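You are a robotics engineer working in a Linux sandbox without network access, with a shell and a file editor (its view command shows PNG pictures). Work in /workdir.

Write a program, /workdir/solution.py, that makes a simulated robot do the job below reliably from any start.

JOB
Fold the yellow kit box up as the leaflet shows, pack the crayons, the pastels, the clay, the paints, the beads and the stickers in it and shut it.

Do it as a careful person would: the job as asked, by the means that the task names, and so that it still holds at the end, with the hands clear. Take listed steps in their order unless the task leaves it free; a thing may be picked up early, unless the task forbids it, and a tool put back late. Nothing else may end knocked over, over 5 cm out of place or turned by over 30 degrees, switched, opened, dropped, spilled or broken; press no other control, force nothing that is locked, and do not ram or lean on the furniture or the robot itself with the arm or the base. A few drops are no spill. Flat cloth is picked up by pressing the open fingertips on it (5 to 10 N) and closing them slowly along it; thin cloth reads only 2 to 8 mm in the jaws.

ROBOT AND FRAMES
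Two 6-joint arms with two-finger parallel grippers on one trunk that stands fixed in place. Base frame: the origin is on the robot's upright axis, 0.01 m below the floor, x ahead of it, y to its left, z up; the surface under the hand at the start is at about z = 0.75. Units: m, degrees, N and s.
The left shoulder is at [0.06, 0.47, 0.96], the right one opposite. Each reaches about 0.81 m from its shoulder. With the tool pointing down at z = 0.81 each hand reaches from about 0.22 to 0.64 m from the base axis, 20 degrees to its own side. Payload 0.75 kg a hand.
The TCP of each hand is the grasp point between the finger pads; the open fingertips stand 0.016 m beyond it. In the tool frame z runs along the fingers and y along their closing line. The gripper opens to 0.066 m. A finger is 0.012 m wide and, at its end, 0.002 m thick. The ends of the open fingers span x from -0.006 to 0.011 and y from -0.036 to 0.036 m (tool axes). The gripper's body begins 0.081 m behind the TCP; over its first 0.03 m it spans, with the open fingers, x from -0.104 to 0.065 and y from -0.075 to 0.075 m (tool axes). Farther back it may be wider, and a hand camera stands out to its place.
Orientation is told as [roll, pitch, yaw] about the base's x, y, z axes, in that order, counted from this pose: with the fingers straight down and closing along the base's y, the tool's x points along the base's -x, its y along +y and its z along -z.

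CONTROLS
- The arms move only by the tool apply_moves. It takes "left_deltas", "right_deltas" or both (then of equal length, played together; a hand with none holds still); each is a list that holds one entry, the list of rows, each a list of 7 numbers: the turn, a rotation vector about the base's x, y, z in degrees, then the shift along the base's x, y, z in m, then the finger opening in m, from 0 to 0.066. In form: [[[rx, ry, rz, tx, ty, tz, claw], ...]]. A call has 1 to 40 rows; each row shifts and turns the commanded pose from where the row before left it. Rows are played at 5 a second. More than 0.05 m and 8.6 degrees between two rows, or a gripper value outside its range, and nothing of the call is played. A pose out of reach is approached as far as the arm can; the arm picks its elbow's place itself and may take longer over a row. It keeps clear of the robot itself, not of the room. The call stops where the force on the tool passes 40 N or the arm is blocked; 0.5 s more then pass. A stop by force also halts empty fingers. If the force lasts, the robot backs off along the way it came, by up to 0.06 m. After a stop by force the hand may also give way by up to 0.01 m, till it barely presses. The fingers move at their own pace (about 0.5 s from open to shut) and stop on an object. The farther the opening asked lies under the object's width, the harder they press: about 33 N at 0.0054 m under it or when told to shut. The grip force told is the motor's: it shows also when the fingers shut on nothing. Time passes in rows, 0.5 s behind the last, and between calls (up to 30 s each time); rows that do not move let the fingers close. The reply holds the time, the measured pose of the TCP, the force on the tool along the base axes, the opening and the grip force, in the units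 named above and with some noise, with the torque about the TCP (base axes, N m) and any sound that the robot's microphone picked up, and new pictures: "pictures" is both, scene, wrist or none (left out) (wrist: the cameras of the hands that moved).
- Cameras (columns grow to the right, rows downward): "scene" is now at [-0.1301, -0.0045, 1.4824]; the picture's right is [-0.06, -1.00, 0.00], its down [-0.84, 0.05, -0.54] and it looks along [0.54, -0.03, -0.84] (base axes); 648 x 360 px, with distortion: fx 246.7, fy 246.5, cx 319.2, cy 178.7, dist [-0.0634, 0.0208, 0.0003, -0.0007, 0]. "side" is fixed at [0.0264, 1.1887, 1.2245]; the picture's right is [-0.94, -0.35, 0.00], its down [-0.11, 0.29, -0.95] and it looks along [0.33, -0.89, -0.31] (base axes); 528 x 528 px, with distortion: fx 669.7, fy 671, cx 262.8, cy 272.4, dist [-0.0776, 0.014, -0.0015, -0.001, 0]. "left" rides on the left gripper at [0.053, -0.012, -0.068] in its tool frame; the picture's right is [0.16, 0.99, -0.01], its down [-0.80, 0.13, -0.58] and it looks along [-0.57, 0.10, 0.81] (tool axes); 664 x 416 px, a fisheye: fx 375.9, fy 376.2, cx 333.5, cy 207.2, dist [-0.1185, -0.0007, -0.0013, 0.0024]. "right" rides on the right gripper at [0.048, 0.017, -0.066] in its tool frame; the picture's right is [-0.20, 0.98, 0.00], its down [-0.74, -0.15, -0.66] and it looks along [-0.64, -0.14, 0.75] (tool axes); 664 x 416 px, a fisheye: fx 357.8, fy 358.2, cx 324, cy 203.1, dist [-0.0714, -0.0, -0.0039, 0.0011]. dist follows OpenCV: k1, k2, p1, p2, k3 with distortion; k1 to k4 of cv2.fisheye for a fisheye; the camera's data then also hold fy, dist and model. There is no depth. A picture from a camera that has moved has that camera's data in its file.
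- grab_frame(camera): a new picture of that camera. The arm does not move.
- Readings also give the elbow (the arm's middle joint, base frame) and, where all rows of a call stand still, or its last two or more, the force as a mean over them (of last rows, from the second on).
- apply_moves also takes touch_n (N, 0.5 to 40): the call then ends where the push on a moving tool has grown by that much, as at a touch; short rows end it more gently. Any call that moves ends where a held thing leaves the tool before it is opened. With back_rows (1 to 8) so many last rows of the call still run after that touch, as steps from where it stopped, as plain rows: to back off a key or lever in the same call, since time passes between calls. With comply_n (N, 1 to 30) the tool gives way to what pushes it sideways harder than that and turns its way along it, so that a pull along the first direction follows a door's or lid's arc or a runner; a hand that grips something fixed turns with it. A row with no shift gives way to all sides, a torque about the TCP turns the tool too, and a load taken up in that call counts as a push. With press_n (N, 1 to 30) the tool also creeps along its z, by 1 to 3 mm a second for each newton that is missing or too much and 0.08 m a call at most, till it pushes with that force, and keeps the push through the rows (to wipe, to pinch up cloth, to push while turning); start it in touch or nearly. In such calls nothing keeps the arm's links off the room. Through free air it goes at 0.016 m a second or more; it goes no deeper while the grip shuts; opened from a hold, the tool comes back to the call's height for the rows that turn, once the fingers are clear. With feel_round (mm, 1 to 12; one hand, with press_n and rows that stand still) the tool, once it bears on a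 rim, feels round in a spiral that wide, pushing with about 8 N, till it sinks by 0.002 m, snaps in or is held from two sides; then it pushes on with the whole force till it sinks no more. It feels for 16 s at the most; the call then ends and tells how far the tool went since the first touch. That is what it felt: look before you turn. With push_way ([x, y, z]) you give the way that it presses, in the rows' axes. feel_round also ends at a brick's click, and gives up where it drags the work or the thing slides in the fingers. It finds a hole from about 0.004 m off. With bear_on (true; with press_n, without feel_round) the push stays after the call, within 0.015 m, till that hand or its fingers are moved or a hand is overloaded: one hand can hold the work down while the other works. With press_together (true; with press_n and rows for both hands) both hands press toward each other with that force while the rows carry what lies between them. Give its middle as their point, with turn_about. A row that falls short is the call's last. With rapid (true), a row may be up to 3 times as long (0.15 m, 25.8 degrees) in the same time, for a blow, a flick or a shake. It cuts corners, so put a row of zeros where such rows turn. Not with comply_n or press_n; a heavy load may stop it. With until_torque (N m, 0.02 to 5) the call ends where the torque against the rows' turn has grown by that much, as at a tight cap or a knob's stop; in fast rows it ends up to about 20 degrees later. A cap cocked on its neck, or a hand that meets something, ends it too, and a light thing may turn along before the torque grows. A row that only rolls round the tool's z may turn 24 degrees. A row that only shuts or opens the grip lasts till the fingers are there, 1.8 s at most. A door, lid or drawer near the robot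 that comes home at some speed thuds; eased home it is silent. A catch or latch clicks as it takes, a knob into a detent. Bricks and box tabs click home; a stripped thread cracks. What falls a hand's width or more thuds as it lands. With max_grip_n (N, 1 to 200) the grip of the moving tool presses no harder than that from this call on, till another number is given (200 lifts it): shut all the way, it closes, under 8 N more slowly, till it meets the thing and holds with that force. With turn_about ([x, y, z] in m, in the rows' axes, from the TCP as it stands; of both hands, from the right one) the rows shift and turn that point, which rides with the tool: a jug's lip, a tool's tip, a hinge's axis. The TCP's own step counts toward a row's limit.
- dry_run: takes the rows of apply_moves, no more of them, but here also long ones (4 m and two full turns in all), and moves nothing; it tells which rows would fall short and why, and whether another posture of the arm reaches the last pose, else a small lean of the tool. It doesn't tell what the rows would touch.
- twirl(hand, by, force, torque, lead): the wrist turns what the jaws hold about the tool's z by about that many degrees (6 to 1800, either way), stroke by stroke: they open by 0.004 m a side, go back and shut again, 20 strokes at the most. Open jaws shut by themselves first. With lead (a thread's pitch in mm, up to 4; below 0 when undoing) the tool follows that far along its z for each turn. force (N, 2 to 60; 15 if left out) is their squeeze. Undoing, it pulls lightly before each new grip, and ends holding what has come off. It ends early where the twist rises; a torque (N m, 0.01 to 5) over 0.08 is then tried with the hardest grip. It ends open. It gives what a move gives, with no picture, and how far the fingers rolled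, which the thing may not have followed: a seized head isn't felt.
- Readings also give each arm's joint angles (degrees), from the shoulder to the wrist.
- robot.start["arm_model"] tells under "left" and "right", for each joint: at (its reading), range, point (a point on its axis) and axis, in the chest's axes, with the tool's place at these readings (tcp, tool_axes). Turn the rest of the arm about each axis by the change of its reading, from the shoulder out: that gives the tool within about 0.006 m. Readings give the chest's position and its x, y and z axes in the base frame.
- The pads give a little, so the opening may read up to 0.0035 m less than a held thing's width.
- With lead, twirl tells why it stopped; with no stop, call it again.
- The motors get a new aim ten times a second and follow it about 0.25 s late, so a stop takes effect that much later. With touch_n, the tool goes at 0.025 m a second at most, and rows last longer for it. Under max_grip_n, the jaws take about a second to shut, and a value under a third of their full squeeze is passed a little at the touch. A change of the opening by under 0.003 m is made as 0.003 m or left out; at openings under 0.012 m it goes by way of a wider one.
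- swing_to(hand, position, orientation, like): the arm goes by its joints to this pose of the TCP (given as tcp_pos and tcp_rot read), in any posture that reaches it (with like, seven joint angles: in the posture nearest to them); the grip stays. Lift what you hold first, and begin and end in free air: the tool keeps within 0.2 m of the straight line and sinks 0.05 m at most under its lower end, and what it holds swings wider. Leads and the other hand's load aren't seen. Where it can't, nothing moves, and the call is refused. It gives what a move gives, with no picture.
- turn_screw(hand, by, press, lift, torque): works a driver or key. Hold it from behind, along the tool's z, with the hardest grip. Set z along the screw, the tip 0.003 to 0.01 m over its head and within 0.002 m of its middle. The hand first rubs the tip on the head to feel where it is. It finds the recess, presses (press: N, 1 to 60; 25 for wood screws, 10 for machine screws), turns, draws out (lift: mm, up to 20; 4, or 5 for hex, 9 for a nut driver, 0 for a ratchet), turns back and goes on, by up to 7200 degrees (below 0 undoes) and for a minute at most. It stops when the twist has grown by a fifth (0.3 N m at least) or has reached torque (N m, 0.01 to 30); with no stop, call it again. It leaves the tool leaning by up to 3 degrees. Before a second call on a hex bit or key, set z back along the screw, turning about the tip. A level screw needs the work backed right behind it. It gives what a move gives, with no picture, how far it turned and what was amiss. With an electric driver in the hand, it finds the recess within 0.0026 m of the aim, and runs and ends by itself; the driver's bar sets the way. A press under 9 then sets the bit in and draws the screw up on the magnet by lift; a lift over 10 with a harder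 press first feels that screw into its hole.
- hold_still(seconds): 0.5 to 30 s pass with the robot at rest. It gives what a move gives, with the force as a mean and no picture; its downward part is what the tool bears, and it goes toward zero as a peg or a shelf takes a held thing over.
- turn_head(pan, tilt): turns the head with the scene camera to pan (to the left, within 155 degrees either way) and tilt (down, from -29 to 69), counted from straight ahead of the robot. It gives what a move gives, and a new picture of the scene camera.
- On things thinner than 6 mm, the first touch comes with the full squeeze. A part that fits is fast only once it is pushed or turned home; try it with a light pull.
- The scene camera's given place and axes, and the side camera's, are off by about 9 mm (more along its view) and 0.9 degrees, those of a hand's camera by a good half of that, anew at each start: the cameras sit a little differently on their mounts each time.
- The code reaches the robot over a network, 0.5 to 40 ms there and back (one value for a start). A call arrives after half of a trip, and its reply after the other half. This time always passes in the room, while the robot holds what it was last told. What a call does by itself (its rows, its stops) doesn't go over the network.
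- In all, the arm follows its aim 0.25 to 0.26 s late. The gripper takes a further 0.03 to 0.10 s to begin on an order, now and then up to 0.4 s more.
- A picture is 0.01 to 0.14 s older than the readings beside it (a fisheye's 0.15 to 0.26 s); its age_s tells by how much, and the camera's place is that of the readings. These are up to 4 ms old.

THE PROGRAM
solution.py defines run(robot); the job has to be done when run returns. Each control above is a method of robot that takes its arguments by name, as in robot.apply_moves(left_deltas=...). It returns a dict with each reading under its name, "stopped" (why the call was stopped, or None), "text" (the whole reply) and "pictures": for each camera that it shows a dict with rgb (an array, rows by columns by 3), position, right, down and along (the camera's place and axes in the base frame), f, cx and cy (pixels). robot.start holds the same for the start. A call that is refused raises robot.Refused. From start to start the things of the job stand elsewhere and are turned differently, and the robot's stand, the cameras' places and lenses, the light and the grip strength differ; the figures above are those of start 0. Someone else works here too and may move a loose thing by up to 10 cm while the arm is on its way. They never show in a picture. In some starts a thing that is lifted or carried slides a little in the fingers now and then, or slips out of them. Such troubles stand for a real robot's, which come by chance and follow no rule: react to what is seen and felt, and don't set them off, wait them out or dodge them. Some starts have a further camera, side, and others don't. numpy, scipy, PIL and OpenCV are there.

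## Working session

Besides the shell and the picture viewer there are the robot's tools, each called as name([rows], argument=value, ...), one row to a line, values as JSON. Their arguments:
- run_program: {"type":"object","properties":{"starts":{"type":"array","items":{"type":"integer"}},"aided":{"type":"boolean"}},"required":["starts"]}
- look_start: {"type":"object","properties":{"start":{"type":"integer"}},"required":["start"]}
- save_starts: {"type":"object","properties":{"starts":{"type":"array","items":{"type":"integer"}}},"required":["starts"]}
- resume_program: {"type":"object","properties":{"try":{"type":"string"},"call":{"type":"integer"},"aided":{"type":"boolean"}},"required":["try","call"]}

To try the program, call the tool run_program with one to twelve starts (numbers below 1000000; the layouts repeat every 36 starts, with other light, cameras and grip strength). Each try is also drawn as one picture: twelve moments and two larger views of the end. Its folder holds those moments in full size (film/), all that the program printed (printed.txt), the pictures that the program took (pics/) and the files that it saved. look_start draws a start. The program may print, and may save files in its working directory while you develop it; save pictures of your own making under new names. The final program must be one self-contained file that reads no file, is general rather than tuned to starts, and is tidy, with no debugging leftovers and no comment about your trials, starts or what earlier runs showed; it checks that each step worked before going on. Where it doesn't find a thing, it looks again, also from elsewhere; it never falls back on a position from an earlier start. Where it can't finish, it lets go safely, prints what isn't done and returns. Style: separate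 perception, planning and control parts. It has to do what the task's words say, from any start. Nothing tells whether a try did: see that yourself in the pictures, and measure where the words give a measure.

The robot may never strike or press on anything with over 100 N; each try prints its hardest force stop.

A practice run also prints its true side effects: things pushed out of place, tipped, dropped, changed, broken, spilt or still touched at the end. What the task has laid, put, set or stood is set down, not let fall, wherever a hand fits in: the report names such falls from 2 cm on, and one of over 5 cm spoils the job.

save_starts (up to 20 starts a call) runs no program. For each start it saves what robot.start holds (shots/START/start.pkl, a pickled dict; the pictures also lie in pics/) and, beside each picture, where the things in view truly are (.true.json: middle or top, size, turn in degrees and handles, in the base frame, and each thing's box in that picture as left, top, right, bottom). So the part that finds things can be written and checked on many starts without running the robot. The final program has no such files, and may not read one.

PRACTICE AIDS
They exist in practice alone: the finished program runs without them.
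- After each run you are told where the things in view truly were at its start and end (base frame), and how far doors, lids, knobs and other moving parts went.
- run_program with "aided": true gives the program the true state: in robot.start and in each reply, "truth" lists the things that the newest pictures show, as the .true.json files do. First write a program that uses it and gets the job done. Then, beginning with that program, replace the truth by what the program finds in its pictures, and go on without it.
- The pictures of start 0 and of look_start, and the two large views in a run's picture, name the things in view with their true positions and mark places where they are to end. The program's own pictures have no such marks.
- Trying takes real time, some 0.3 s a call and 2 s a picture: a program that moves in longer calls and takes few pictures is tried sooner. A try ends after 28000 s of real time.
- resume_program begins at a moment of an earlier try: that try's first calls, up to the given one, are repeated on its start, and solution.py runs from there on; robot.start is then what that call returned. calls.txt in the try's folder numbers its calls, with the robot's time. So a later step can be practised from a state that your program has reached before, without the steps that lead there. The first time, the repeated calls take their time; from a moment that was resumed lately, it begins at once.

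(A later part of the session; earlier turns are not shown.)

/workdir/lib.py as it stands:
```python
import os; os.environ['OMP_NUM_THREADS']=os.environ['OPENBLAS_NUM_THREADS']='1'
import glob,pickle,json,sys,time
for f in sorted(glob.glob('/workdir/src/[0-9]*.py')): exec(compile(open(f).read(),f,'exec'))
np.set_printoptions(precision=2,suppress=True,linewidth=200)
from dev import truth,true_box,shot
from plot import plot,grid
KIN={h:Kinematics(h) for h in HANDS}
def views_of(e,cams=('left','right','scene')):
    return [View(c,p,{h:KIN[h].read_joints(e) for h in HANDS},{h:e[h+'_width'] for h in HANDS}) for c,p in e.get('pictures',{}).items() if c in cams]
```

```bash
cd /workdir && cat src/50_plan.py src/55_strokes.py
```

```text
# ======================================================================================
# Planning: reach and clearance
# ======================================================================================
FAST, MEDIUM, SLOW = 0.035, 0.012, 0.005  # metres a row
Waypoint = namedtuple("Waypoint", "tip width pace force angles", defaults=(MEDIUM, np.zeros(3), None))
Plan = namedtuple("Plan", "cost hand stroke joints spheres choice")
PARKED = {"left": DEG * np.array([-15, 5, 80, 0, 85, 0]), "right": DEG * np.array([15, 5, 80, 0, 85, 0])}
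LEAST_CLEARANCE, GOOD_CLEARANCE = 1 * MM, 18 * MM


def shortfall(value, good, worst):
    """0 where a value is good, rising to 1 where it is at its worst."""
    return np.sum(np.maximum((good - np.asarray(value)) / (good - worst), 0) ** 2)


def posture_cost(q):
    margins = np.minimum(q - JOINT_RANGE[0], JOINT_RANGE[1] - q) / DEG
    if margins.min() < 4 or q[2] < 24 * DEG or q[4] < 5 * DEG:
        return np.inf
    return shortfall(margins, 25, 4) + 2 * shortfall(q[2] / DEG, 60, 24) + shortfall(q[4] / DEG, 25, 5)


def sphere_gap(first, second):
    return np.min(cdist(first[:, :3], second[:, :3]) - first[:, 3:] - second[:, 3])


class Planner:
    """Picks, among the ways to do a stroke, one that is well within reach and clear of everything else.

    A stroke is a dict of phases, each a list of waypoints. It begins and ends in free air.
    """

    def __init__(self, world):
        self.world, self.known_solids = world, {}

    def spheres(self, hand, q, width):
        """Spheres around the fingers, the hand and the forearm: x, y, z, radius."""
        tcp, points, _ = self.world.kinematics[hand].chain(q + self.world.part(hand + " joints"))
        local = hand_spheres(width, self.world.mounts[hand])
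        centres = np.r_[transform(tcp, local[:, :3]), np.linspace(points[3], points[2], 7)[1:]]
        return np.c_[transform(self.world.base(hand), centres), np.r_[local[:, 3], np.full(6, 0.038)]]

    def clearance(self, spheres, touched=(), angles=None):
        """Least distance to the table and the things on it; the fingers may touch those that are named."""
        key = tuple(np.round(list(angles.values()), 3)) + tuple(angles) if angles else ()
        if key not in self.known_solids:
            solids = self.world.solids(angles or {})
            self.known_solids[key] = (list(solids), np.array([inverse(solid.pose) for solid in solids.values()]),
                                      np.array([solid.size / 2 for solid in solids.values()]))
        names, frames, halves = self.known_solids[key]
        local = spheres[:, :3] @ frames[:, :3, :3].transpose(0, 2, 1) + frames[:, None, :3, 3]
        gaps = np.linalg.norm(np.maximum(np.abs(local) - halves[:, None], 0), axis=2) - spheres[:, 3]
        gaps[[name in touched for name in names], :FINGER_SPHERES] = np.inf
        heights = spheres[:, 2] - spheres[:, 3] - self.world.table
        return min(gaps.min(), heights[FINGER_SPHERES if touched else 0:].min())

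    def rate(self, hand, stroke, touched, near, choice):
        waypoints = [waypoint for phase in stroke.values() for waypoint in phase]
        joints, posture = [], 0
        for waypoint in waypoints:
            q = self.world.joints_for(hand, waypoint.tip, joints[-1] if joints else None)
            posture = np.inf if q is None else max(posture, posture_cost(q))
            if posture == np.inf:
                return None
            joints.append(q)
        spheres, clearance = [], np.inf
        for waypoint, q in zip(waypoints, joints):
            spheres.append(self.spheres(hand, q, waypoint.width))
            clearance = min(clearance, self.clearance(spheres[-1], touched, waypoint.angles))
            if clearance < LEAST_CLEARANCE:
                return None
        cost = posture + 3 * shortfall(clearance, GOOD_CLEARANCE, 0) + 0.03 * np.abs(joints[0] - near).sum()
        return Plan(cost, hand, stroke, joints, np.concatenate(spheres), choice)

    def plans(self, hand, make, choices, touched, near, dislike=lambda **choice: 0):
        """All feasible strokes that `make` gives for the combinations of choices, the best first."""
        found = []
        for values in itertools.product(*choices.values()):
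            choice = dict(zip(choices, values))
            stroke = make(**choice)
            plan = stroke and self.rate(hand, stroke, touched, near, choice)
            if plan:
                found.append(plan._replace(cost=plan.cost + dislike(**choice)))
        return sorted(found, key=lambda plan: plan.cost)

    @staticmethod
    def pair(workers, holders):
        """The best plans for a working and a holding hand that keep clear of each other."""
        best, least = None, np.inf
        for worker in workers:
            for holder in holders:
                if worker.cost + holder.cost >= least:
                    break
                if sphere_gap(worker.spheres[::11], holder.spheres) < 8 * MM:
                    continue
                gap = sphere_gap(worker.spheres, holder.spheres)
                cost = worker.cost + holder.cost + 3 * shortfall(gap, 35 * MM, 8 * MM)
                if gap > 8 * MM and cost < least:
                    best, least = (worker, holder), cost
        if best is None:
            raise Failure("there is no room for both hands")
        return best

    def lifted(self, hand, q, height):
        """Joints at which the hand has risen and drawn back a little toward its shoulder."""
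        tip = self.world.tip(hand, q)
        back = unit((self.world.kinematics[hand].shoulder - tip[:3, 3]) * [1, 1, 0])
        raised = self.world.joints_for(hand, pose(height * (Z + 0.3 * back)) @ tip, q)
        return q if raised is None or posture_cost(raised) == np.inf else raised

    def route(self, starts, goals):
        """Stations (joints and opening for both hands) of a clear way through free air."""
        goals = {**starts, **goals}
        ways = {}
        for hand in HANDS:
            (first, opening), (last, width) = starts[hand], goals[hand]
            ways[hand] = [[first, first, last, last], [first, last, last, last], [first, first, first, last]]
            for height in (0.04, 0.1):
                up, over = self.lifted(hand, first, height), self.lifted(hand, last, height)
                ways[hand] += [[first, up, over, last]]
            ways[hand] += [[first, up, PARKED[hand], last], [first, PARKED[hand], over, last]]
            ways[hand] = [self.trace(hand, list(zip(way, (opening, opening, width, width)))) for way in ways[hand]]
        options = []
        for left, right in itertools.product(*ways.values()):
            gaps = np.array([sphere_gap(a, b) for a, b in zip(left.spheres, right.spheres)])
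            options.append((left.cost + right.cost + 30 * max(min(gaps[0], gaps[-1], 0.03) - gaps.min(), 0), left, right))
        _, left, right = min(options, key=lambda option: option[0])
        return [dict(zip(HANDS, stations)) for stations in zip(left.stroke[1:], right.stroke[1:])]

    def trace(self, hand, stations):
        states = [(a + share * (b - a), opening + share * (width - opening))
                  for (a, opening), (b, width) in zip(stations, stations[1:]) for share in np.linspace(0, 1, 12)]
        spheres = [self.spheres(hand, *state) for state in states]
        gaps = np.array([self.clearance(each) for each in spheres])
        length = np.abs(np.diff([q for q, _ in stations], axis=0)).max(1).sum()
        return Plan(0.05 * length + 50 * max(min(gaps[0], gaps[-1], 0.025) - gaps.min(), 0), hand, stations, None, spheres, None)


# ======================================================================================
# Planning: the strokes. Angles that are chosen among are in degrees.
# ======================================================================================
CREASE_TORQUE = 0.66  # N m for each metre of crease
HOLD_FORCE = -19 * Z
EAR_FORCE = 0.7
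HOVER = 0.075
FLIPS = (1, -1)


def tool_axes(pointing, closing):
    along = unit(pointing)
    across = unit(closing - along * (along @ closing))
    return np.stack([np.cross(across, along), across, along], 1)


def leaning(world, hand, point, lean, bearing, spin=0):
    """Tool axes in the box's frame, leaning toward the hand's shoulder or `bearing` degrees off that way."""
    home = transform(inverse(world.box), world.kinematics[hand].shoulder) - point
    toward = rotation(Z * bearing * DEG) @ unit(home * [1, 1, 0])
    axes = tool_axes(-Z * np.cos(lean * DEG) - toward * np.sin(lean * DEG), np.cross(toward, Z))
    return axes @ rotation(Z * spin * DEG)


def tip_lift(axes):
    """How far the middle of a leaning fingertip is above its lowest corner."""
    return 0.0049 * abs(axes[2, 0])


def waypoint(world, point, axes, width, pace=MEDIUM, force=np.zeros(3), angles=None):
    """A waypoint from a pose and a force in the box's frame."""
    box = world.box
    return Waypoint(box @ pose(point, axes), width, pace, box[:3, :3] @ force, angles)


def holding(world, hand, x, y, lean, bearing, spin):
    """Both fingertips press the flat card onto the table."""
    width = OPEN
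    axes = leaning(world, hand, (x, y, 0), lean, bearing, spin)
    point = np.array([x, y, CARD + tip_lift(axes)])
    above = waypoint(world, point + HOVER * Z, axes, width, FAST)
    touching = waypoint(world, point - MM * Z, axes, width, SLOW)
    return {"approach": [above, waypoint(world, point + 0.01 * Z, axes, width, FAST)],
            "press": [touching, touching._replace(force=HOLD_FORCE)],
            "leave": [touching, above]}


class Crease:
    """Places the open hand across a level crease. Points are (outward, up) from the crease."""

    def __init__(self, world, name, along, lean, flip):
        panel = PANELS[name]
        self.world, self.axis, self.outward, self.flip = world, panel.axis, np.cross(Z, panel.axis), flip
        self.origin = panel.pivot + along * np.abs(panel.axis)
        self.upright = tool_axes(-Z * np.cos(lean * DEG) - np.abs(panel.axis) * np.sin(lean * DEG), flip * self.outward)

    def vector(self, pair):
        return pair[0] * self.outward + pair[1] * Z

    def edge(self, name):
        """How far outward a flat panel ends."""
        outline = PANELS[name].outline - self.origin
        corners = np.c_[outline @ self.axis, outline @ self.outward]
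        return max(a[1] + (b[1] - a[1]) * a[0] / (a[0] - b[0])
                   for a, b in zip(corners, np.roll(corners, -1, 0)) if a[0] * b[0] <= 0 and a[0] != b[0])

    def place(self, finger, point, tilt, width=OPEN, **more):
        """The tip of the outer (+1) or inner (-1) finger at a point, the hand tilted outward."""
        axes = rotation(-self.axis * tilt * DEG) @ self.upright
        middle = self.origin + self.vector(point) - finger * self.flip * axes[:, 1] * width / 2
        return waypoint(self.world, middle + tip_lift(axes) * Z, axes, width, **more)

    def pinch(self, length, roll, level=2.0):
        """One finger stands inside the crease; the other closes on the cut edge and rolls it up.

        `level` is the tilt at which the outer finger just meets the table.
        """
        gap = 0.3 * (OPEN - length)
        foot, held = np.array([length + gap - OPEN, 0.5 * MM]), OPEN - gap
        down = self.place(1, (length + gap, -2.5 * MM), 7, pace=SLOW)
        rolled = self.place(-1, foot, -roll)
        return {"approach": [raised(down, HOVER), raised(down, 0.01)],
                "press": [down, down._replace(force=0.6 * HOLD_FORCE)],
                "rock": [self.place(-1, foot, -1, force=HOLD_FORCE)],
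                "level": [self.place(-1, foot, level, force=HOLD_FORCE)],
                "pinch": [self.place(-1, foot, level, held, force=HOLD_FORCE)._replace(width=length - 0.003)],
                "roll": [self.place(-1, foot, -roll, held - MM, pace=SLOW, force=HOLD_FORCE)._replace(width=length - 0.003)],
                "release": [rolled._replace(force=HOLD_FORCE), rolled, self.place(-1, foot + (0.002, 0.005), 0)]}

    def push(self, edge, direction, tilt, force=0.0, gap=0.0, overlap=0.011, **more):
        """The outer finger behind a panel that ends at `edge` and runs at the angle `direction`."""
        face = max(direction, (84.5 - tilt) * DEG)
        point = edge - overlap * polar(face) - (CARD / 2 + gap) * polar(face + np.pi / 2)
        point[1] = max(point[1], MM)
        return self.place(1, point, tilt, force=self.vector(force * polar(direction + np.pi / 2)), **more)


def crease_length(name):
    return np.ptp(PANELS[name].outline @ PANELS[name].axis)


def steps(start, end, size):
    return np.linspace(start, end, max(2, int(np.ceil(abs(end - start) / size)) + 1))


def flap_folding(world, name, bend, press, along, lean, flip, first_tilt, last_tilt):
    """Lifts a flap off the table if it is flat, and folds it over to the angle `bend`."""
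    crease = Crease(world, name, along, lean, flip)
    length, start = crease.edge(name), world.angles[name]
    force = CREASE_TORQUE * crease_length(name) / length

    def at(angle, **more):
        tilt = np.interp(angle / DEG, (40, 120), (first_tilt, last_tilt))
        return crease.push(length * polar(angle), angle, tilt, angles={name: angle}, **more)

    if start < 9 * DEG:
        stroke, start = crease.pinch(length, 17), 12 * DEG
    else:
        stroke = {"approach": [raised(at(start, gap=0.008), 0.05), at(start, gap=0.008)]}
    rest = 0.55 * bend
    stroke["fold"] = ([at(start, gap=0.004)]
                      + [at(angle, force=force * min(1, 0.3 + angle - start)) for angle in steps(start, bend, 12 * DEG)]
                      + [at(bend, force=force + press)])
    stroke["unload"] = [at(angle) for angle in steps(bend, rest, 20 * DEG)] + [at(rest, gap=0.006)]
    stroke["leave"] = [raised(stroke["unload"][-1], 0.04)]
    return stroke


def raised(start, height):
    return start._replace(tip=pose(height * Z) @ start.tip, pace=FAST, force=np.zeros(3))


def ear_folding(world, hand, name, bend, lean, bearing, flip):
    """One finger sweeps an ear inward to the angle `bend`; it pushes low so as not to tip the side wall."""
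    panel, width = PANELS[name], 0.04
    aim = np.sign(panel.pivot) * (0.108, EAR_CREASE + 0.046, 0)
    pointing = leaning(world, hand, panel.pivot, lean, bearing)[:, 2]
    tipping = []

    def at(angle, push=0.0, gap=0.0):
        frame, facing = (panel_frames({**world.angles, name: each})[name] for each in (angle, np.clip(angle, 0, 80 * DEG)))
        axes = tool_axes(pointing, -flip * facing[:3, 2])
        finger = aim + (FINGER_EDGES * [1, flip, 1]) @ axes.T @ frame[:3, :3]
        finger = finger[within(panel.outline, finger)]
        contact = finger[np.argmax(finger[:, 2])]
        tipping.append(np.cos(angle) * (contact[2] - finger[:4, 2].max()))
        point = transform(frame, aim - (contact[2] + gap) * Z) - flip * axes[:, 1] * width / 2
        return waypoint(world, point, axes, width, force=push * frame[:3, 2], angles={name: angle})

    start, rest = world.angles[name], 0.55 * bend
    stroke = {"approach": [raised(at(start, gap=0.016), 0.06), at(start, gap=0.012)],
              "fold": [at(angle, EAR_FORCE) for angle in steps(start, bend, 15 * DEG)],
              "unload": [at(angle) for angle in steps(bend, rest, 20 * DEG)] + [at(rest, gap=0.008)],
              "leave": [raised(at(rest, gap=0.008), 0.06)]}
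    return stroke if max(tipping) < 3 * MM else None


def front_chain(wall, curl):
    """With the front wall at one angle and the two creases above it sharing another: angles, edge, direction."""
    angles = {"front wall": wall, "wall top": curl / 2, "inner wall": curl / 2}
    edge = WALL * polar(wall) + 0.007 * polar(wall + curl / 2) + 0.0465 * polar(wall + curl)
    return angles, edge, wall + curl


def front_raising(world, along, lean, flip, first_tilt, last_tilt):
    """Lifts the end of the front flaps, stands the front wall up and curls the inner wall over."""
    stroke = {}
    crease = Crease(world, "front wall", along, lean, flip)

    def at(wall, curl, **more):
        angles, edge, direction = front_chain(wall * DEG, curl * DEG)
        tilt = np.interp(wall + curl, (50, 180), (first_tilt, last_tilt))
        return crease.push(edge, direction, tilt, overlap=0.015, angles=angles, **more)

    top = Crease(world, "wall top", along, lean, flip)
    stroke = top.pinch(top.edge("inner wall"), 32)
    path = [(0, 14), (8, 18), (18, 24), (30, 32), (42, 42), (54, 54), (66, 66), (78, 80), (88, 95), (90, 110), (90, 125), (90, 140)]
    stroke["fold"] = [at(*path[0], gap=0.004)] + [at(*state, force=np.interp(state[1], (14, 30, 80, 110), (0, 1.2, 1.5, 3))) for state in path]
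    stroke["unload"] = [at(*state) for state in ((90, 120), (85, 100), (70, 90), (55, 80), (45, 70))] + [at(45, 70, gap=0.008)]
    stroke["leave"] = [raised(stroke["unload"][-1], 0.03)]
    return stroke


def front_locking(world, along, lean, flip, tilt):
    """The inner finger rolls the inner wall down over the ears; the fingers then squeeze its tabs home."""
    crease = Crease(world, "front wall", along, lean, flip)

    def at(wall, curl, width, force=0.0, gap=0.0):
        angles, edge, direction = front_chain(wall * DEG, curl * DEG)
        normal = polar(direction + np.pi / 2)
        point = edge - 0.014 * polar(direction) - (CARD / 2 + gap) * normal
        return crease.place(-1, point, np.interp(wall + curl, (150, 240), (tilt, 0)), width,
                            force=crease.vector(force * normal), angles=angles)

    wall, curl = world.angles["front wall"] / DEG, (world.angles["wall top"] + world.angles["inner wall"]) / DEG
    path = [(wall + share * (90 - wall), curl + share * (max(curl, 100) - curl)) for share in np.linspace(0, 1, 5)]
    angles = front_chain(np.pi / 2, np.pi)[0]
    middle = np.array([-0.0035, 0.016])
    return {"approach": [raised(at(wall, curl, OPEN, gap=0.012), 0.02), at(wall, curl, OPEN, gap=0.012)],
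            "fold": [at(*state, OPEN, 1.0) for state in path] + [at(90, angle, OPEN, 3) for angle in (115, 130, 145)],
            "close": [at(90, 145, 0.034, 3), at(90, 160, 0.025, 1), at(90, 170, 0.018)],
            "squeeze": [crease.place(0, middle, 0, 0.01, angles=angles)],
            "leave": [crease.place(0, middle, 0, 0.04, angles=angles), crease.place(0, middle + (0, 0.06), 0, 0.04, angles=angles)]}
```

```bash
cd /workdir && cat src/60_control.py src/70_job.py src/devwrap.py src/e7.py
```

```text
# ======================================================================================
# Control
# ======================================================================================
Row = namedtuple("Row", "q width force")


class Servo:
    """Leads one soft arm's command by its sag and its friction, so that the joints arrive where they should."""

    def __init__(self, kinematics, reply):
        self.kinematics = kinematics
        self.read(reply)
        self.target = Row(self.q, OPEN, np.zeros(3))
        self.lean, self.bias = np.zeros(6), np.zeros(6)
        self.command = kinematics.forward(self.aim(self.q) + START_LEAD)

    def read(self, reply):
        self.q = self.kinematics.read_joints(reply)
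        self.width = reply[self.kinematics.hand + "_width"]

    def aim(self, q):
        load = self.kinematics.gravity_load(q)
        return q - SAG_PER_LOAD * load + self.lean * (FRICTION + FRICTION_PER_LOAD * np.abs(load)) + self.bias

    def loaded(self, row):
        return row.q + self.kinematics.deflection(row.q, row.force)

    def advance(self, row):
        """The robot's row of seven numbers that leads on to this target."""
        self.lean = np.clip(self.lean + (self.loaded(row) - self.loaded(self.target)) / (0.04 * DEG), -1, 1)
        self.bias *= np.exp(-np.abs(row.q - self.target.q)[:5].max() / (40 * DEG))
        command = self.kinematics.forward(self.aim(self.loaded(row)))
        turn = rotation_vector(command[:3, :3] @ self.command[:3, :3].T) / DEG
        deltas = np.r_[turn, command[:3, 3] - self.command[:3, 3], row.width]
        self.target, self.command = row, command
        return deltas

    def push(self):
        """The force with which the fingertips push, from how far the joints lag behind their aims."""
        compliance = np.stack([self.kinematics.deflection(self.q, axis) for axis in (X, Y, Z)], 1)
        return np.linalg.lstsq(compliance, self.loaded(self.target) - self.q, rcond=None)[0]

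    def correct(self):
        """Learns from where the joints came to rest in free air."""
        error = self.target.q - self.q
        off = np.abs(error) > DEG * np.array([0.08, 0.08, 0.12, 0.2, 0.2, 0.5])
        self.bias += np.clip(error, -DEG, DEG) * off * np.where(error * self.lean > 0, 0.8, 0.3)
        self.lean = np.sign(error) * off

    def recover(self):
        """After a stop the robot has put its command back to where the arm stands."""
        self.target = Row(self.q, self.target.width, np.zeros(3))
        self.lean, self.bias = np.zeros(6), np.zeros(6)
        self.command = self.kinematics.forward(self.aim(self.q))


class Arms:
    """Moves the fingertips of both hands along true paths and takes pictures."""

    def __init__(self, robot, world):
        self.robot, self.world = robot, world
        self.servos = {hand: Servo(world.kinematics[hand], robot.start) for hand in HANDS}

    def tip(self, hand):
        return self.world.tip(hand, self.servos[hand].q)

    def target(self, hand):
        return self.world.tip(hand, self.servos[hand].target.q)

    def miss(self, hand):
        return self.tip(hand)[:3, 3] - self.target(hand)[:3, 3]

    def finger_heights(self, hand):
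        tip = self.tip(hand)
        return tip[2, 3] - tip_lift(tip) + tip[2, 1] * self.servos[hand].width * np.array([0.5, -0.5]) - self.world.table

    def views(self, reply):
        joints = {hand: servo.q for hand, servo in self.servos.items()}
        widths = {hand: servo.width for hand, servo in self.servos.items()}
        return [View(camera, picture, joints, widths) for camera, picture in reply["pictures"].items()
                if camera != "side"]

    def look(self, *cameras):
        return [view for camera in cameras for view in self.views(self.robot.grab_frame(camera=camera))]

    def play(self, rows, rest=0, **options):
        """Plays equally long lists of rows, one for each hand that moves."""
        deltas = np.array([[self.servos[hand].advance(row) for row in part + part[-1:] * rest]
                           for hand, part in rows.items()])
        size = np.maximum(np.linalg.norm(deltas[..., :3], axis=2) / 8.5, np.linalg.norm(deltas[..., 3:6], axis=2) / 0.049)
        pieces = np.maximum(np.ceil(size.max(0)), 1).astype(int)
        deltas[..., :6] /= pieces[None, :, None]
        deltas = np.round(np.repeat(deltas, pieces, 1), 9)
        for first in range(0, deltas.shape[1], 40):
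            lists = {hand + "_deltas": [part[first:first + 40].tolist()] for hand, part in zip(rows, deltas)}
            reply = self.robot.apply_moves(**lists, **options)
            for servo in self.servos.values():
                servo.read(reply)
            if reply["stopped"]:
                for hand in rows:
                    self.servos[hand].recover()
                raise Failure(reply["stopped"])
        return reply

    def move(self, paths, rest=0, **options):
        """Follows straight lines through waypoints; the hands reach their n-th waypoints together."""
        rows = {hand: [self.servos[hand].target] for hand in paths}
        for leg in zip(*paths.values()):
            starts = [self.world.tip(hand, rows[hand][-1].q) for hand in paths]
            count = 1
            for start, goal in zip(starts, leg):
                distance, angle = separation(start, goal.tip)
                count = max(count, int(np.ceil(max(distance / goal.pace, angle / min(7 * DEG, 8 * goal.pace)) - 0.2)))
            for hand, start, goal in zip(paths, starts, leg):
                before = rows[hand][-1]
                for share in np.arange(1, count + 1) / count:
                    q = self.world.joints_for(hand, blend(start, goal.tip, share), rows[hand][-1].q)
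                    if q is None or np.any(q < JOINT_RANGE[0]) or np.any(q > JOINT_RANGE[1]):
                        raise Failure(f"the {hand} hand cannot reach its way")
                    rows[hand].append(Row(q, before.width + share * (goal.width - before.width),
                                          before.force + share * (goal.force - before.force)))
        return self.play({hand: part[1:] for hand, part in rows.items()}, rest, **options)

    def swing(self, goals, rest=0):
        """Moves by the joints through free air; `goals` holds joint angles and an opening for a hand."""
        before = {hand: self.servos[hand].target[:2] for hand in HANDS}
        rows = {hand: [] for hand in HANDS}
        for station in Planner(self.world).route(before, goals):
            count = 0
            for hand in HANDS:
                tips = [self.world.tip(hand, q) for q in np.linspace(before[hand][0], station[hand][0], 9)]
                distance, angle = 8 * np.max([separation(a, b) for a, b in zip(tips, tips[1:])], 0)
                count = max(count, int(np.ceil(max(distance / 0.042, angle / (8 * DEG), 1e-3))))
            for hand in HANDS:
                rows[hand] += [Row(q, station[hand][1], np.zeros(3))
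                               for q in np.linspace(before[hand][0], station[hand][0], count + 1)[1:]]
            before = station
        self.play({hand: part for hand, part in rows.items()
                   if hand in goals or np.ptp([row.q for row in part], axis=0).max() > 1e-6}, rest)

    def settle(self, *hands, within=1.5 * MM):
        """Works off what is left of the hands' errors in free air."""
        for _ in range(4):
            off = [hand for hand in hands if np.linalg.norm(self.miss(hand)) > within]
            if not off:
                return
            for hand in off:
                self.servos[hand].correct()
            self.play({hand: [self.servos[hand].target] for hand in off}, rest=1)


# ======================================================================================
# The job
# ======================================================================================
SETTING_TIME = 6  # seconds for which a crease is held so that it keeps its share of the bend
KEPT_SHARE = 0.595
LEANS = (-40, -30, -20, -10, 0, 10, 20, 30, 40)
HOLD_SPOTS = {"floor": {"x": (-0.04, 0.0, 0.04), "y": (-0.06, 0.02, 0.06)},
              "lid": {"x": (-0.04, 0.0, 0.04), "y": (0.18, 0.21)},
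              "front": {"x": (-0.04, 0.0, 0.04), "y": (-0.04, -0.01)},
              "back": {"x": (-0.04, 0.0, 0.04), "y": (0.06, 0.17)}}


def other(hand):
    return HANDS[1 - HANDS.index(hand)]


def family(name):
    """A panel, its parent and all that hangs on it."""
    members = [name]
    for child in HINGES:
        if PANELS[child].parent in members:
            members.append(child)
    return members + [PANELS[name].parent]


class Job:
    def __init__(self, arms):
        self.arms, self.world, self.robot = arms, arms.world, arms.robot

    def plans(self, hand, make, choices, touched, **more):
        return Planner(self.world).plans(hand, make, choices, touched, self.arms.servos[hand].q, **more)

    def holders(self, hand, spot):
        flat = [name for name, frame in panel_frames(self.world.angles).items() if frame[2, 2] > 0.99]
        choices = dict(HOLD_SPOTS[spot], lean=(15, 28, 38), bearing=(-50, -25, 0, 25, 50), spin=(0, 180))
        return self.plans(hand, partial(holding, self.world, hand), choices, flat,
                          dislike=lambda lean, **_: (lean / 70) ** 2)

    def play(self, phase, *plans, **options):
        return self.arms.move({plan.hand: plan.stroke[phase] for plan in plans if phase in plan.stroke}, **options)

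    def begin(self, *plans):
        self.arms.swing({plan.hand: (plan.joints[0], plan.stroke["approach"][0].width) for plan in plans})
        self.play("approach", *plans, rest=1)
        self.arms.settle(plans[0].hand)

    def pinch(self, worker):
        outer = self.arms.finger_heights(worker.hand)
        lower = np.argmin(outer)
        self.play("rock", worker, rest=1)
        inner = self.arms.finger_heights(worker.hand)
        rocked, levelled = worker.stroke["rock"][0].tip, worker.stroke["level"][0].tip
        share = np.clip((inner[lower] - outer[lower] - 0.3 * MM) / OPEN / (3 * DEG), 0, 2)
        fix = blend(rocked, levelled, share) @ inverse(levelled)
        self.arms.move({worker.hand: [point._replace(tip=fix @ point.tip) for point in worker.stroke["level"]]}, rest=1)
        R.say('heights', outer / MM, inner / MM, self.arms.finger_heights(worker.hand) / MM, 'share %.2f' % share)
        self.arms.move({worker.hand: [point._replace(tip=fix @ point.tip) for point in worker.stroke["pinch"]]}, rest=5, max_grip_n=9)
        R.say('pinched', self.arms.finger_heights(worker.hand) / MM, self.arms.servos[worker.hand].width)
        self.play("roll", worker, rest=12)
        R.say('rolled', self.arms.servos[worker.hand].width)
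        self.play("release", worker)

    def fold(self, worker, holder):
        self.begin(worker, holder)
        self.play("press", worker, holder, rest=1)
        if "pinch" in worker.stroke:
            self.pinch(worker)
        self.play("fold", worker)
        self.robot.hold_still(seconds=SETTING_TIME)
        self.play("unload", worker)
        self.play("leave", worker)
        self.play("leave", holder)

    def fold_flap(self, name, hand, bend, press, alongs):
        choices = dict(along=alongs, lean=LEANS, flip=FLIPS, first_tilt=(5, 20), last_tilt=(-20, 0, 20))
        workers = self.plans(hand, partial(flap_folding, self.world, name, bend, press), choices, family(name),
                             dislike=lambda lean, first_tilt, **_: (lean / 50) ** 2 + (20 - first_tilt) / 40)
        self.fold(*Planner.pair(workers, self.holders(other(hand), PANELS[name].parent)))
        self.world.expect({name: KEPT_SHARE * bend})

    def fold_side(self, side):
        self.fold_flap(side + " side", "left", 148 * DEG, 7, (-0.07, -0.04, -0.01))
        self.world.expect({f"{side} {end} ear": -14 * DEG for end in ("front", "back")})

    def fold_ear(self, name, bend):
        hand, spot = ("left", "back") if "front" in name else ("right", "front")
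        choices = dict(lean=(0, 10, 20, 30), bearing=(-75, -50, -25, 0, 25, 50, 75), flip=FLIPS)
        workers = self.plans(hand, partial(ear_folding, self.world, hand, name, bend), choices, family(name) + ["floor", "front wall", "wall top", "inner wall", "back wall", "lid"],
                             dislike=lambda lean, **_: (lean / 50) ** 2)
        self.fold(*Planner.pair(workers, self.holders(other(hand), spot)))
        self.world.expect({name: KEPT_SHARE * bend})

    def raise_front(self):
        choices = dict(along=(-0.025, 0, 0.025), lean=LEANS, flip=FLIPS, first_tilt=(10, 25), last_tilt=(0, 20))
        workers = self.plans("left", partial(front_raising, self.world), choices, family("front wall"),
                             dislike=lambda lean, first_tilt, **_: (lean / 50) ** 2 + (25 - first_tilt) / 40)
        self.fold(*Planner.pair(workers, self.holders("right", "floor")))
        self.world.expect(front_chain(52 * DEG, 83 * DEG)[0])

    def lock_front(self):
        choices = dict(along=(0,), lean=LEANS, flip=FLIPS, tilt=(-10, 0, 10))
        touched = family("front wall") + ["left front ear", "right front ear"]
        workers = self.plans("left", partial(front_locking, self.world), choices, touched,
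                             dislike=lambda lean, **_: (lean / 50) ** 2)
        worker, holder = Planner.pair(workers, self.holders("right", "floor"))
        self.begin(worker, holder)
        self.play("press", holder)
        self.play("fold", worker)
        self.play("close", worker, max_grip_n=25)
        self.arms.move({"left": [worker.stroke["squeeze"][0]._replace(width=0)]}, rest=8)
        self.play("leave", worker)
        self.play("leave", holder)
        self.world.expect({**front_chain(np.pi / 2, np.pi)[0], **{f"{side} {part}": np.pi / 2 for side in HANDS for part in ("side", "front ear")}})


import pickle, time, base64, traceback
np.set_printoptions(precision=1, suppress=True, linewidth=200)
class Recorder:
    """dev only: logs every call and checkpoints"""
    def __init__(s, robot, n0=0):
        s.r = robot; s.start = robot.start; s.Refused = robot.Refused; s.n = n0; s.log = []; s.marks = {}; s.ctx = None; s.truth = robot.start.get('truth'); s.lines = []
        s.rec('start', {}, robot.start)
    def rec(s, name, kw, res):
        e = {k: v for k, v in res.items() if k not in ('pictures', 'text')}
        e['pictures'] = {c: {k: v for k, v in p.items() if k != 'rgb'} for c, p in res.get('pictures', {}).items()}
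        e['extra'] = [l for l in res['text'].split('\n') if not l.startswith(('left', 'right', 'chest', 'head', 'time', 'taken'))]
        e.update(n=s.n, call=name, kw=kw)
        if e['extra']: s.say('   !', e['extra'])
        if s.ctx:
            a = s.ctx; e['state'] = a.world.state.copy(); e['mounts'] = dict(a.world.mounts)
            e['servo'] = {h: dict(q=v.q, w=v.width, target=tuple(v.target), lean=v.lean.copy(), bias=v.bias.copy(), command=v.command) for h, v in a.servos.items()}
        if res.get('truth'): s.truth = res['truth']
        if 'time_s' in res: s.last = res
        s.log.append(e)
    def say(s, *a): s.lines.append(f'[{s.n}] ' + ' '.join(map(str, a)))
    def __getattr__(s, name):
        def f(**kw):
            res = getattr(s.r, name)(**kw); s.n += 1; s.rec(name, kw, res); return res
        return f
    def mark(s, name, extra=None):
        a = s.ctx
        s.marks[name] = pickle.loads(pickle.dumps(dict(n=s.n, extra=extra, world=(a.world.state, a.world.covariance, a.world.mounts),
            servo={h: dict(q=v.q, width=v.width, target=tuple(v.target), lean=v.lean, bias=v.bias, command=v.command) for h, v in a.servos.items()})))
        s.say('== mark', name, 't', s.last['time_s'] if 'last' in s.__dict__ else '')
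    def save(s):
        pickle.dump(dict(log=s.log, marks=s.marks), open('log.pkl', 'wb')); open('say.txt', 'w').write('\n'.join(s.lines) + '\n')
def restore(robot, M):
    rec = Recorder(robot, M.get('n', 0)); w = World({h: Kinematics(h) for h in HANDS})
    if 'world' in M: w.state, w.covariance, w.mounts = M['world']
    if 'servo' in M:
        a = Arms.__new__(Arms); a.robot, a.world, a.servos = rec, w, {}
        for h, d in M['servo'].items():
            v = Servo.__new__(Servo); v.__dict__.update(d, kinematics=w.kinematics[h], target=Row(*d['target'])); a.servos[h] = v
    else: a = Arms(rec, w)
    rec.ctx = a
    global R; R = rec
    return a
def tell(tag, *hands):
    a = R.ctx; B = inverse(a.world.box)
    for h in hands:
        R.say(tag, h[0], 'at', transform(B, a.tip(h)[:3, 3]) / MM, 'miss', B[:3, :3] @ a.miss(h) / MM, 'push', B[:3, :3] @ a.servos[h].push(), 'F', np.round(B[:3, :3] @ R.last[h + '_wrist_force']).astype(int), 'w %.0f' % (a.servos[h].width / MM))
def short(n): return ''.join(x[0] for x in n.replace('yellow kit box ', '').split())
def snap(tag, *cams):
    for c in cams: R.grab_frame(camera=c)
    if R.truth:
        b = [t for t in R.truth if t['name'] == 'yellow kit box']
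        R.say(tag, 'TRUE', *[(t['centre'], t['yaw'], t['tilt']) for t in b], ' '.join(sorted('%s=%.1f' % (short(t['name']), t['now']) for t in R.truth if abs(t.get('now', 0)) > .5)))
def run(robot):
    a = restore(robot, pickle.loads(base64.b64decode(SAVED)))
    try: experiment(a, a.world)
    except Exception: R.say(traceback.format_exc()[-900:])
    finally: R.save()
def tool(w, p, pointing, closing, off=0):
    z = unit(pointing); y = unit(np.array(closing) - z * (z @ closing))
    return w.box @ pose(np.array(p) * MM - y * off, np.stack([np.cross(y, z), y, z], 1))
def lean(d, a): return -Z * np.cos(a * DEG) - unit(d) * np.sin(a * DEG)
def now(n): return ([x['now'] for x in R.truth if x['name'].endswith(n)] + [np.nan])[0]
def spy(job, pics=()):
    play = job.play
    def wrapped(phase, *plans, **kw):
        if phase == 'approach':
            for p in plans: R.say('plan', p.hand, '%.2f' % p.cost, p.choice, p.joints[1] / DEG)
        if phase in pics and 'fold' in plans[0].stroke: tell('before ' + phase, plans[0].hand); snap('before ' + phase, plans[0].hand)
        return play(phase, *plans, **kw)
    job.play = wrapped
    return job
def true_pose(T, angles):
    F = panel_frames(angles); A = []; B = []
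    for t in T:
        n = t['name'].replace('yellow kit box ', '')
        if n == 'yellow kit box': A.append((0, 0)); B.append(t['centre'][:2])
        if n in HINGES: A.append(transform(F[n], PANELS[n].pivot)[:2]); B.append(t['pivot'][:2])
    A = np.array(A); B = np.array(B); a = A - A.mean(0); b = B - B.mean(0)
    M = pose(axes=rotation(Z * np.arctan2((a[:, 0] * b[:, 1] - a[:, 1] * b[:, 0]).sum(), (a * b).sum()))); M[:2, 3] = B.mean(0) - M[:2, :2] @ A.mean(0)
    return M
def sync(tag, *cams):
    """dev only: box pose and hinges from the truth; OFFSET = my frame from true frame"""
    w = R.ctx.world; T = []
    for c in cams: R.grab_frame(camera=c); T += [t for t in R.truth if t['name'] not in [u['name'] for u in T]]
    R.truth = T; snap(tag)
    if 'MOCK' in globals(): return
    w.expect({t['name'][15:]: t['now'] * DEG for t in T if 'now' in t})
    B = pickle.loads(base64.b64decode(SAVED))['offset'] @ true_pose(T, w.angles)
    w.state[w.slots['box'][2:5]] = np.arctan2(B[1, 0], B[0, 0]), B[0, 3], B[1, 3]
def experiment(a, w):
    j = spy(Job(a), ('unload', 'close'))
    S = [('s1', lambda: j.fold_side('left'), 'left side', 60), ('s2', lambda: j.fold_side('right'), 'right side', 60),
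         ('e1', lambda: j.fold_ear('left front ear', 135 * DEG), 'left front ear', 50), ('e2', lambda: j.fold_ear('right front ear', 135 * DEG), 'right front ear', 50),
         ('f1', j.raise_front, 'front wall', 30), ('f2', j.lock_front, 'front wall', 80)]
    done = pickle.loads(base64.b64decode(SAVED)).get('name'); k = [s[0] for s in S].index(done) + 1 if done else 0
    for tag, f, n, least in S[k:]:
        f(); sync(tag, 'left', 'right'); R.mark(tag)
        if w.angles[n] < least * DEG: break
    snap('end', 'side')
```

```bash
cd /workdir && cat src/40_vision.py src/45_estimate.py t1.py
```

```text
# ======================================================================================
# Perception: pictures
# ======================================================================================
class View:
    """One picture with its lens and the state of the arms when it was taken."""

    def __init__(self, camera, picture, joints, widths):
        self.camera, self.lens, self.joints, self.widths = camera, picture, joints, widths
        self.rgb = cv2.GaussianBlur(np.asarray(picture["rgb"], np.float32), (0, 0), 0.8)
        self.brightness = self.rgb.mean(2)
        self.warmth = self.rgb[..., 0] - self.rgb[..., 2]
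        self.yellowness = self.warmth / (3 * self.brightness + 30)
        left, _, right = np.linalg.svd(np.stack([picture[axis] for axis in ("right", "down", "along")], 1))
        self.given_pose = pose(picture["position"], left @ right)

    def pixels(self, local):
        """Where points given in the camera's frame show in the picture."""
        k = self.lens["dist"]
        if self.lens["model"] == "fisheye":
            radius = np.hypot(local[..., 0], local[..., 1]) + 1e-12
            angle = np.minimum(np.arctan2(radius, local[..., 2]), 1.5)
            square = angle ** 2
            scale = angle * (1 + square * (k[0] + square * (k[1] + square * (k[2] + square * k[3])))) / radius
            x, y = local[..., 0] * scale, local[..., 1] * scale
        else:
            depth = np.maximum(local[..., 2], 1e-3)
            a, b = local[..., 0] / depth, local[..., 1] / depth
            square = np.minimum(a * a + b * b, 4)
            scale = 1 + square * (k[0] + square * (k[1] + square * k[4]))
            x = a * scale + 2 * k[2] * a * b + k[3] * (square + 2 * a * a)
            y = b * scale + k[2] * (square + 2 * b * b) + 2 * k[3] * a * b
        return np.stack([self.lens["f"] * x + self.lens["cx"], self.lens["fy"] * y + self.lens["cy"]], -1)

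    def project(self, eye, points):
        return self.pixels((points - eye[:3, 3]) @ eye[:3, :3])

    def edge_pixels(self, eye, points, tangents, outwards):
        """Pixels of points on an edge, and the edge's outward normals in the picture."""
        pixels = self.project(eye, points)
        along = self.project(eye, points + MM * tangents) - pixels
        normals = unit(along[..., ::-1] * [1, -1])
        facing = np.sum((self.project(eye, points + MM * outwards) - pixels) * normals, -1, keepdims=True)
        return pixels, normals * np.where(facing < 0, -1, 1)


def sample(image, pixels):
    grid = np.asarray(pixels, np.float32)
    if grid.ndim == 2:
        return sample(image, grid[:, None])[:, 0]
    if not grid.size:
        return np.zeros(grid.shape[:2] + image.shape[2:], image.dtype)
    return cv2.remap(image, grid, None, cv2.INTER_LINEAR, borderValue=0)


class Profiles:
    """Short lines across an expected edge, sampled every half pixel."""

    def __init__(self, pixels, normals, reach):
        steps = np.arange(-reach - 3, reach + 3.1, 0.5)
        self.offsets = steps[6:-6]
        self.grid = pixels[:, None] + normals[:, None] * steps[None, :, None]

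    def flanks(self, image):
        values = sample(image, self.grid)
        return values[:, :-12], values[:, 12:]

    def slope(self, image):
        values = sample(image, self.grid)
        return values[:, 8:-4] - values[:, 4:-8]

    def peak(self, strength, allowed):
        """Which lines have an allowed peak, and its offset in pixels."""
        rows = np.arange(len(strength))
        best = np.clip(np.argmax(strength * allowed, 1), 1, strength.shape[1] - 2)
        before, top, after = (strength[rows, best + shift] for shift in (-1, 0, 1))
        found = allowed[rows, best] & (top >= before) & (top >= after) & (top > 0)
        return found, self.offsets[best] + 0.25 * (before - after) / np.minimum(before - 2 * top + after, -1e-6)


def finger_edges(width):
    """The fingers' outline as the hand's own camera sees it: points, tangents, outward directions."""
    sections = np.array([finger_section(height, width) for height in np.arange(0.002, 0.04, 0.0015)])
    end = np.linspace([-0.001, width / 2, 0.016], [0.005, width / 2, 0.016], 12)
    points, tangents, outwards = [end], [np.tile(X, (12, 1))], [np.tile(Z, (12, 1))]
    for corner in (0, 2):
        points.append(sections[:, corner])
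        tangents.append(unit(np.gradient(sections[:, corner], axis=0)))
        outwards.append(unit(sections[:, corner] - sections.mean(1)))
    return [np.concatenate(part + [half * [1, -1, 1] for half in part]) for part in (points, tangents, outwards)]


def fit_mount(view, mount):
    """Corrects a hand camera's pose in the tool frame by the outline of the open fingers."""
    edges = finger_edges(view.widths[view.camera])
    value = view.rgb.max(2)
    _, normals = view.edge_pixels(mount, *edges)
    shifts = MM * np.mgrid[-12:13, -12:13, -24:25:3].reshape(3, -1).T
    pixels = view.pixels(transform(inverse(mount), edges[0][::3]) - shifts[:, None])
    soft = cv2.GaussianBlur(np.log(value + 20), (0, 0), 2)
    contrast = sample(soft, pixels + 4 * normals[::3]) - sample(soft, pixels - 4 * normals[::3])
    twist = np.r_[0, 0, 0, shifts[np.argmax(contrast.sum(1))]]
    prior = np.diag(np.repeat([0.3 * DEG, 10 * MM], 3) ** -2.0)
    for reach in (10, 6, 4, 3, 3):
        pixels, normals = view.edge_pixels(mount @ small_pose(twist), *edges)
        profiles = Profiles(pixels, normals, reach)
        inside, outside = profiles.flanks(value)
        found, offsets = profiles.peak(profiles.slope(value), (inside < 0.6 * outside) & (inside < 90))
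        slopes = np.stack([np.sum((view.project(mount @ small_pose(twist + step), edges[0]) - pixels) * normals, 1)
                           for step in 1e-6 * np.eye(6)], 1) / 1e-6
        weighted = slopes.T * found / np.hypot(1, 4 * offsets / reach)
        twist += np.linalg.solve(weighted @ slopes + prior, weighted @ (offsets * found) - prior @ twist)
    return mount @ small_pose(twist)


# ======================================================================================
# Perception: where the arms, the cameras and the box truly are
# ======================================================================================
TABLE_GUESS = 0.745


class World:
    """Joint estimate, with covariance, of the arms' errors, the cameras' errors and the box's state."""

    SPREADS = {
        **{f"{hand} joints": DEG * np.array([1, 1, 1, 2.5, 2.5, 2.5]) for hand in HANDS},
        **{f"{hand} base": np.repeat([0.4 * DEG, 3 * MM], 3) for hand in HANDS},
        **{f"{hand} camera": np.repeat([0.2 * DEG, 0.2 * MM], 3) for hand in HANDS},
        "scene camera": np.array([0.7 * DEG] * 3 + [6 * MM, 6 * MM, 14 * MM]),
        "box": np.array([0.02 * DEG, 0.02 * DEG, 3 * DEG, 20 * MM, 20 * MM, 12 * MM]),
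        "hinges": np.full(len(HINGES), 0.01 * DEG),
    }
    VIEW_SPREAD = np.repeat([0.12 * DEG, 0.5 * MM], 3)

    def __init__(self, kinematics):
        self.kinematics, self.mounts, self.things, self.slots = kinematics, {}, {}, {}
        size = 0
        for name, spread in self.SPREADS.items():
            self.slots[name] = np.arange(size, size + len(spread))
            size += len(spread)
        self.state = np.zeros(size)
        self.covariance = np.diag(np.concatenate(list(self.SPREADS.values())) ** 2)

    def part(self, name):
        return self.state[self.slots[name]]

    @property
    def box(self):
        roll, pitch, yaw, *position = self.part("box")
        return pose(position, rotation(Z * yaw) @ rotation([roll, pitch, 0]))

    @property
    def angles(self):
        return dict(zip(HINGES, self.part("hinges")))

    @property
    def table(self):
        return self.part("box")[5]

    def expect(self, angles):
        for name, angle in angles.items():
            self.state[self.slots["hinges"][HINGES.index(name)]] = angle

    def solids(self, angles):
        """The box's panels, with some of its angles changed, and the other things on the table."""
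        box, frames = self.box, panel_frames({**self.angles, **angles})
        return {**{name: Solid(box @ frames[name] @ flat.pose, flat.size) for name, flat in FLAT_SOLIDS.items()},
                **self.things}

    def base(self, hand):
        shoulder = pose(self.kinematics[hand].shoulder)
        return shoulder @ small_pose(self.part(hand + " base")) @ inverse(shoulder)

    def tip(self, hand, q):
        """True pose of the fingertips at the given joint readings."""
        return self.base(hand) @ self.kinematics[hand].forward(q + self.part(hand + " joints")) @ TIP

    def joints_for(self, hand, tip, near=None):
        """The joint readings at which the fingertips truly have this pose, or None."""
        q = self.kinematics[hand].solve(inverse(self.base(hand)) @ tip @ inverse(TIP), near)
        return None if q is None else q - self.part(hand + " joints")

    def eye(self, view):
        if view.camera not in HANDS:
            return view.given_pose @ small_pose(self.part("scene camera"))
        return (self.tip(view.camera, view.joints[view.camera]) @ small_pose(self.part(view.camera + " camera"))
                @ inverse(TIP) @ self.mounts[view.camera])

    def panel_poses(self):
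        return self.box @ np.array(list(panel_frames(self.angles).values()))

    def twists(self, measure, slots):
        """How the poses that `measure` returns move with each state variable, as 4x4 rates."""
        back = np.linalg.inv(measure())
        rates = []
        for slot in slots:
            self.state[slot] += 1e-6
            rates.append((measure() @ back - np.eye(4)) / 1e-6)
            self.state[slot] -= 1e-6
        return np.array(rates)

    def camera_slots(self, view):
        kinds = ("joints", "base", "camera") if view.camera in HANDS else ("camera",)
        return np.concatenate([self.slots[f"{view.camera} {kind}"] for kind in kinds])

    def refine(self, views, match, reaches, guesses=None):
        """Fits the state to the box's edges in the views; returns the number of edge points that agree."""
        size = len(self.state)
        start, slack = self.state.copy(), np.zeros((len(views), 6))
        prior = np.diag(np.r_[np.zeros(size), np.tile(self.VIEW_SPREAD, len(views)) ** -2.0])
        prior[:size, :size] = np.linalg.inv(self.covariance)
        box_slots = np.r_[self.slots["box"], self.slots["hinges"]]
        for round_number, reach in enumerate(reaches):
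            information = prior.copy()
            pull = prior @ np.r_[start - self.state, -slack.ravel()]
            poses, box_rates, agreeing = self.panel_poses(), self.twists(self.panel_poses, box_slots), []
            for number, view in enumerate(views):
                eye = self.eye(view) @ small_pose(slack[number])
                guessed = guesses is not None and round_number < len(reaches) // 2
                points, owners, seen, normals = match(view, self.box @ guesses[number] if guessed else eye, poses, reach)
                pixels = view.project(eye, points)
                errors = np.sum((seen - pixels) * normals, 1)
                gradient = np.stack([np.sum((view.project(eye, points + 1e-5 * axis) - pixels) * normals, 1)
                                     for axis in (X, Y, Z)], 1) / 1e-5
                full = np.c_[points, np.ones(len(points))]
                slopes = np.zeros((len(points), len(pull)))
                slopes[:, box_slots] = np.einsum("ni,knij,nj->nk", gradient, box_rates[:, owners, :3], full)
                slots = self.camera_slots(view)
                eye_rates = self.twists(lambda: self.eye(view), slots)
                slopes[:, slots] = -np.einsum("ni,kij,nj->nk", gradient, eye_rates[:, :3], full)
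                slopes[:, size + 6 * number:size + 6 * number + 6] = -np.c_[
                    np.cross(points - eye[:3, 3], gradient) @ eye[:3, :3], gradient @ eye[:3, :3]]
                scale = 50 if guessed else reach / 3
                weighted = slopes.T / (1 + (errors / scale) ** 2)
                information += weighted @ slopes
                pull += weighted @ errors
                agreeing.append(int(np.sum(np.abs(errors) < 1.2)))
            step = np.linalg.solve(information, pull)
            self.state += step[:size]
            slack += step[size:].reshape(-1, 6)
        self.covariance = np.linalg.inv(information)[:size, :size]
        self.slack = slack
        return agreeing


def match_outline(view, eye, poses, reach):
    """Finds the cut edges where the card shows against the table."""
    frames = poses[EDGE_OWNERS]
    points = np.einsum("nij,nj->ni", frames[:, :3, :3], EDGE_POINTS) + frames[:, :3, 3]
    outwards = np.einsum("nij,nj->ni", frames[:, :3, :3], EDGE_OUTWARDS)
    faces, sight = frames[:, :3, 2], eye[:3, 3] - points
    towards = np.sign(np.sum(faces * sight, 1)) * np.where(np.sum(outwards * sight, 1) > 0, -0.2, 0.5)
    points = points + faces * CARD * towards[:, None]
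    pixels, normals = view.edge_pixels(eye, points, np.cross(faces, outwards), outwards)
    profiles = Profiles(pixels, normals, reach)
    card, table = profiles.flanks(view.yellowness)
    inside, outside = profiles.flanks(view.brightness)
    allowed = ((card > 0.14) & (table < 0.06) & (inside > 45) & (outside > 40)
               & (outside > 0.45 * inside) & (inside > 0.55 * outside))
    found, offsets = profiles.peak(-profiles.slope(view.warmth), allowed)
    found &= ~SLIT
    return points[found], EDGE_OWNERS[found], (pixels + normals * offsets[:, None])[found], normals[found]


SLIT = (np.abs(np.abs(EDGE_POINTS[:, 0]) - 0.0985) < 0.002) & (np.abs(EDGE_POINTS[:, 1]) < 0.146)


def card_evidence(view, blur):
    """+1 where the picture shows card, -1 where it shows something else that is lit, else 0."""
    evidence = np.where(view.brightness > 45, np.where(view.yellowness > 0.14, 1, -1), 0)
    return cv2.GaussianBlur(evidence.astype(np.float32), (0, 0), blur)


def outline_probes():
    """Points just inside and just outside the flat blank, and the evidence expected at them."""
    points, outwards = EDGE_POINTS[~SLIT][::4], EDGE_OUTWARDS[~SLIT][::4]
    return np.r_[points - 0.01 * outwards, points + 0.01 * outwards], np.repeat([1.0, -1.0], len(points))


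def search_blank(view, eye):
    """Rough place of the flat blank on the table: (score, x, y, yaw)."""
    cell = 0.005
    grid = np.mgrid[-0.2:1.1:cell, -0.8:0.8:cell].transpose(1, 2, 0)
    plan = sample(card_evidence(view, 1), view.project(eye, np.dstack([grid, np.full(grid.shape[:2], TABLE_GUESS)])))
    probes, expected = outline_probes()
    best = (-np.inf,)
    for yaw in np.arange(0, 360, 2) * DEG:
        kernel = np.zeros((161, 161), np.float32)
        cells = np.round((probes @ rotation(Z * yaw).T)[:, :2] / cell).astype(int) + 80
        np.add.at(kernel, tuple(cells.T), expected / len(expected))
        scores = cv2.filter2D(plan, -1, kernel, borderType=cv2.BORDER_CONSTANT)
        best = max(best, (scores.max(), *grid[np.unravel_index(np.argmax(scores), scores.shape)], yaw))
    return best


def align_to_blank(view, eye):
    """A camera's pose in the frame of the flat blank, from a guess that may be degrees off."""
    probes, expected = outline_probes()
    turns = DEG * np.mgrid[-12:13, -12:13, -8:9:2].reshape(3, -1).T
    pixels = view.pixels(transform(inverse(eye), probes) @ Rotation.from_rotvec(turns).as_matrix())
    eye = eye @ pose(axes=rotation(turns[np.argmax(sample(card_evidence(view, 3), pixels) @ expected)]))
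    flat = np.tile(np.eye(4), (len(PANELS), 1, 1))
    damping = np.diag(np.repeat([1 * DEG, 5 * MM], 3) ** -2.0)
    for reach in (16, 16, 12, 12, 8, 8, 5, 3):
        points, _, seen, normals = match_outline(view, eye, flat, reach)
        pixels = view.project(eye, points)
        errors = np.sum((seen - pixels) * normals, 1)
        slopes = np.stack([np.sum((view.project(eye @ small_pose(step), points) - pixels) * normals, 1)
                           for step in 1e-6 * np.eye(6)], 1) / 1e-6
        weighted = slopes.T / (1 + (2 * errors / reach) ** 2)
        eye = eye @ small_pose(np.linalg.solve(weighted @ slopes + damping, weighted @ errors))
    return eye


from lib import *
for r,i in [('004_start0',0),('004_start1',1)]:
    L=pickle.load(open(f'runs/{r}/log.pkl','rb'));t0=time.time()
    w=World(KIN);V=views_of(L[0])
    for v in V:
        if v.camera in HANDS: w.mounts[v.camera]=fit_mount(v,inverse(KIN[v.camera].read_tcp(L[0]))@v.given_pose)
        else: s=search_blank(v,v.given_pose);w.state[w.slots['box']]=[0,0,s[3],s[1],s[2],TABLE_GUESS];print(np.array(s))
    for e in L[1:]: V+=views_of(e)
    g=[align_to_blank(v,inverse(w.box)@w.eye(v)) for v in V];print(time.time()-t0)
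    print(w.refine(V,match_outline,(4,4,4,8,5,3,3),g),time.time()-t0)
    for k in w.slots: 
        if k!='hinges': print(k,w.part(k)/(DEG if 'joints' in k else np.repeat([DEG,MM],3)))
    print((w.slack/np.repeat([DEG,MM],3)).std(0),true_box(truth(i))[:3,3]*1e3)
    E=[]
    for v,s in zip(V,w.slack):
        if v.camera in HANDS: t=np.linalg.inv(w.mounts[v.camera])@TIP[:,3];E.append((inverse(w.box)@w.eye(v)@(small_pose(s)-np.eye(4))@t)[:3]*1e3)
    print(np.std(E,0),np.abs(E).max(0))
    pickle.dump((w.state,w.covariance,w.mounts),open(f'cal{i}.pkl','wb'))
```

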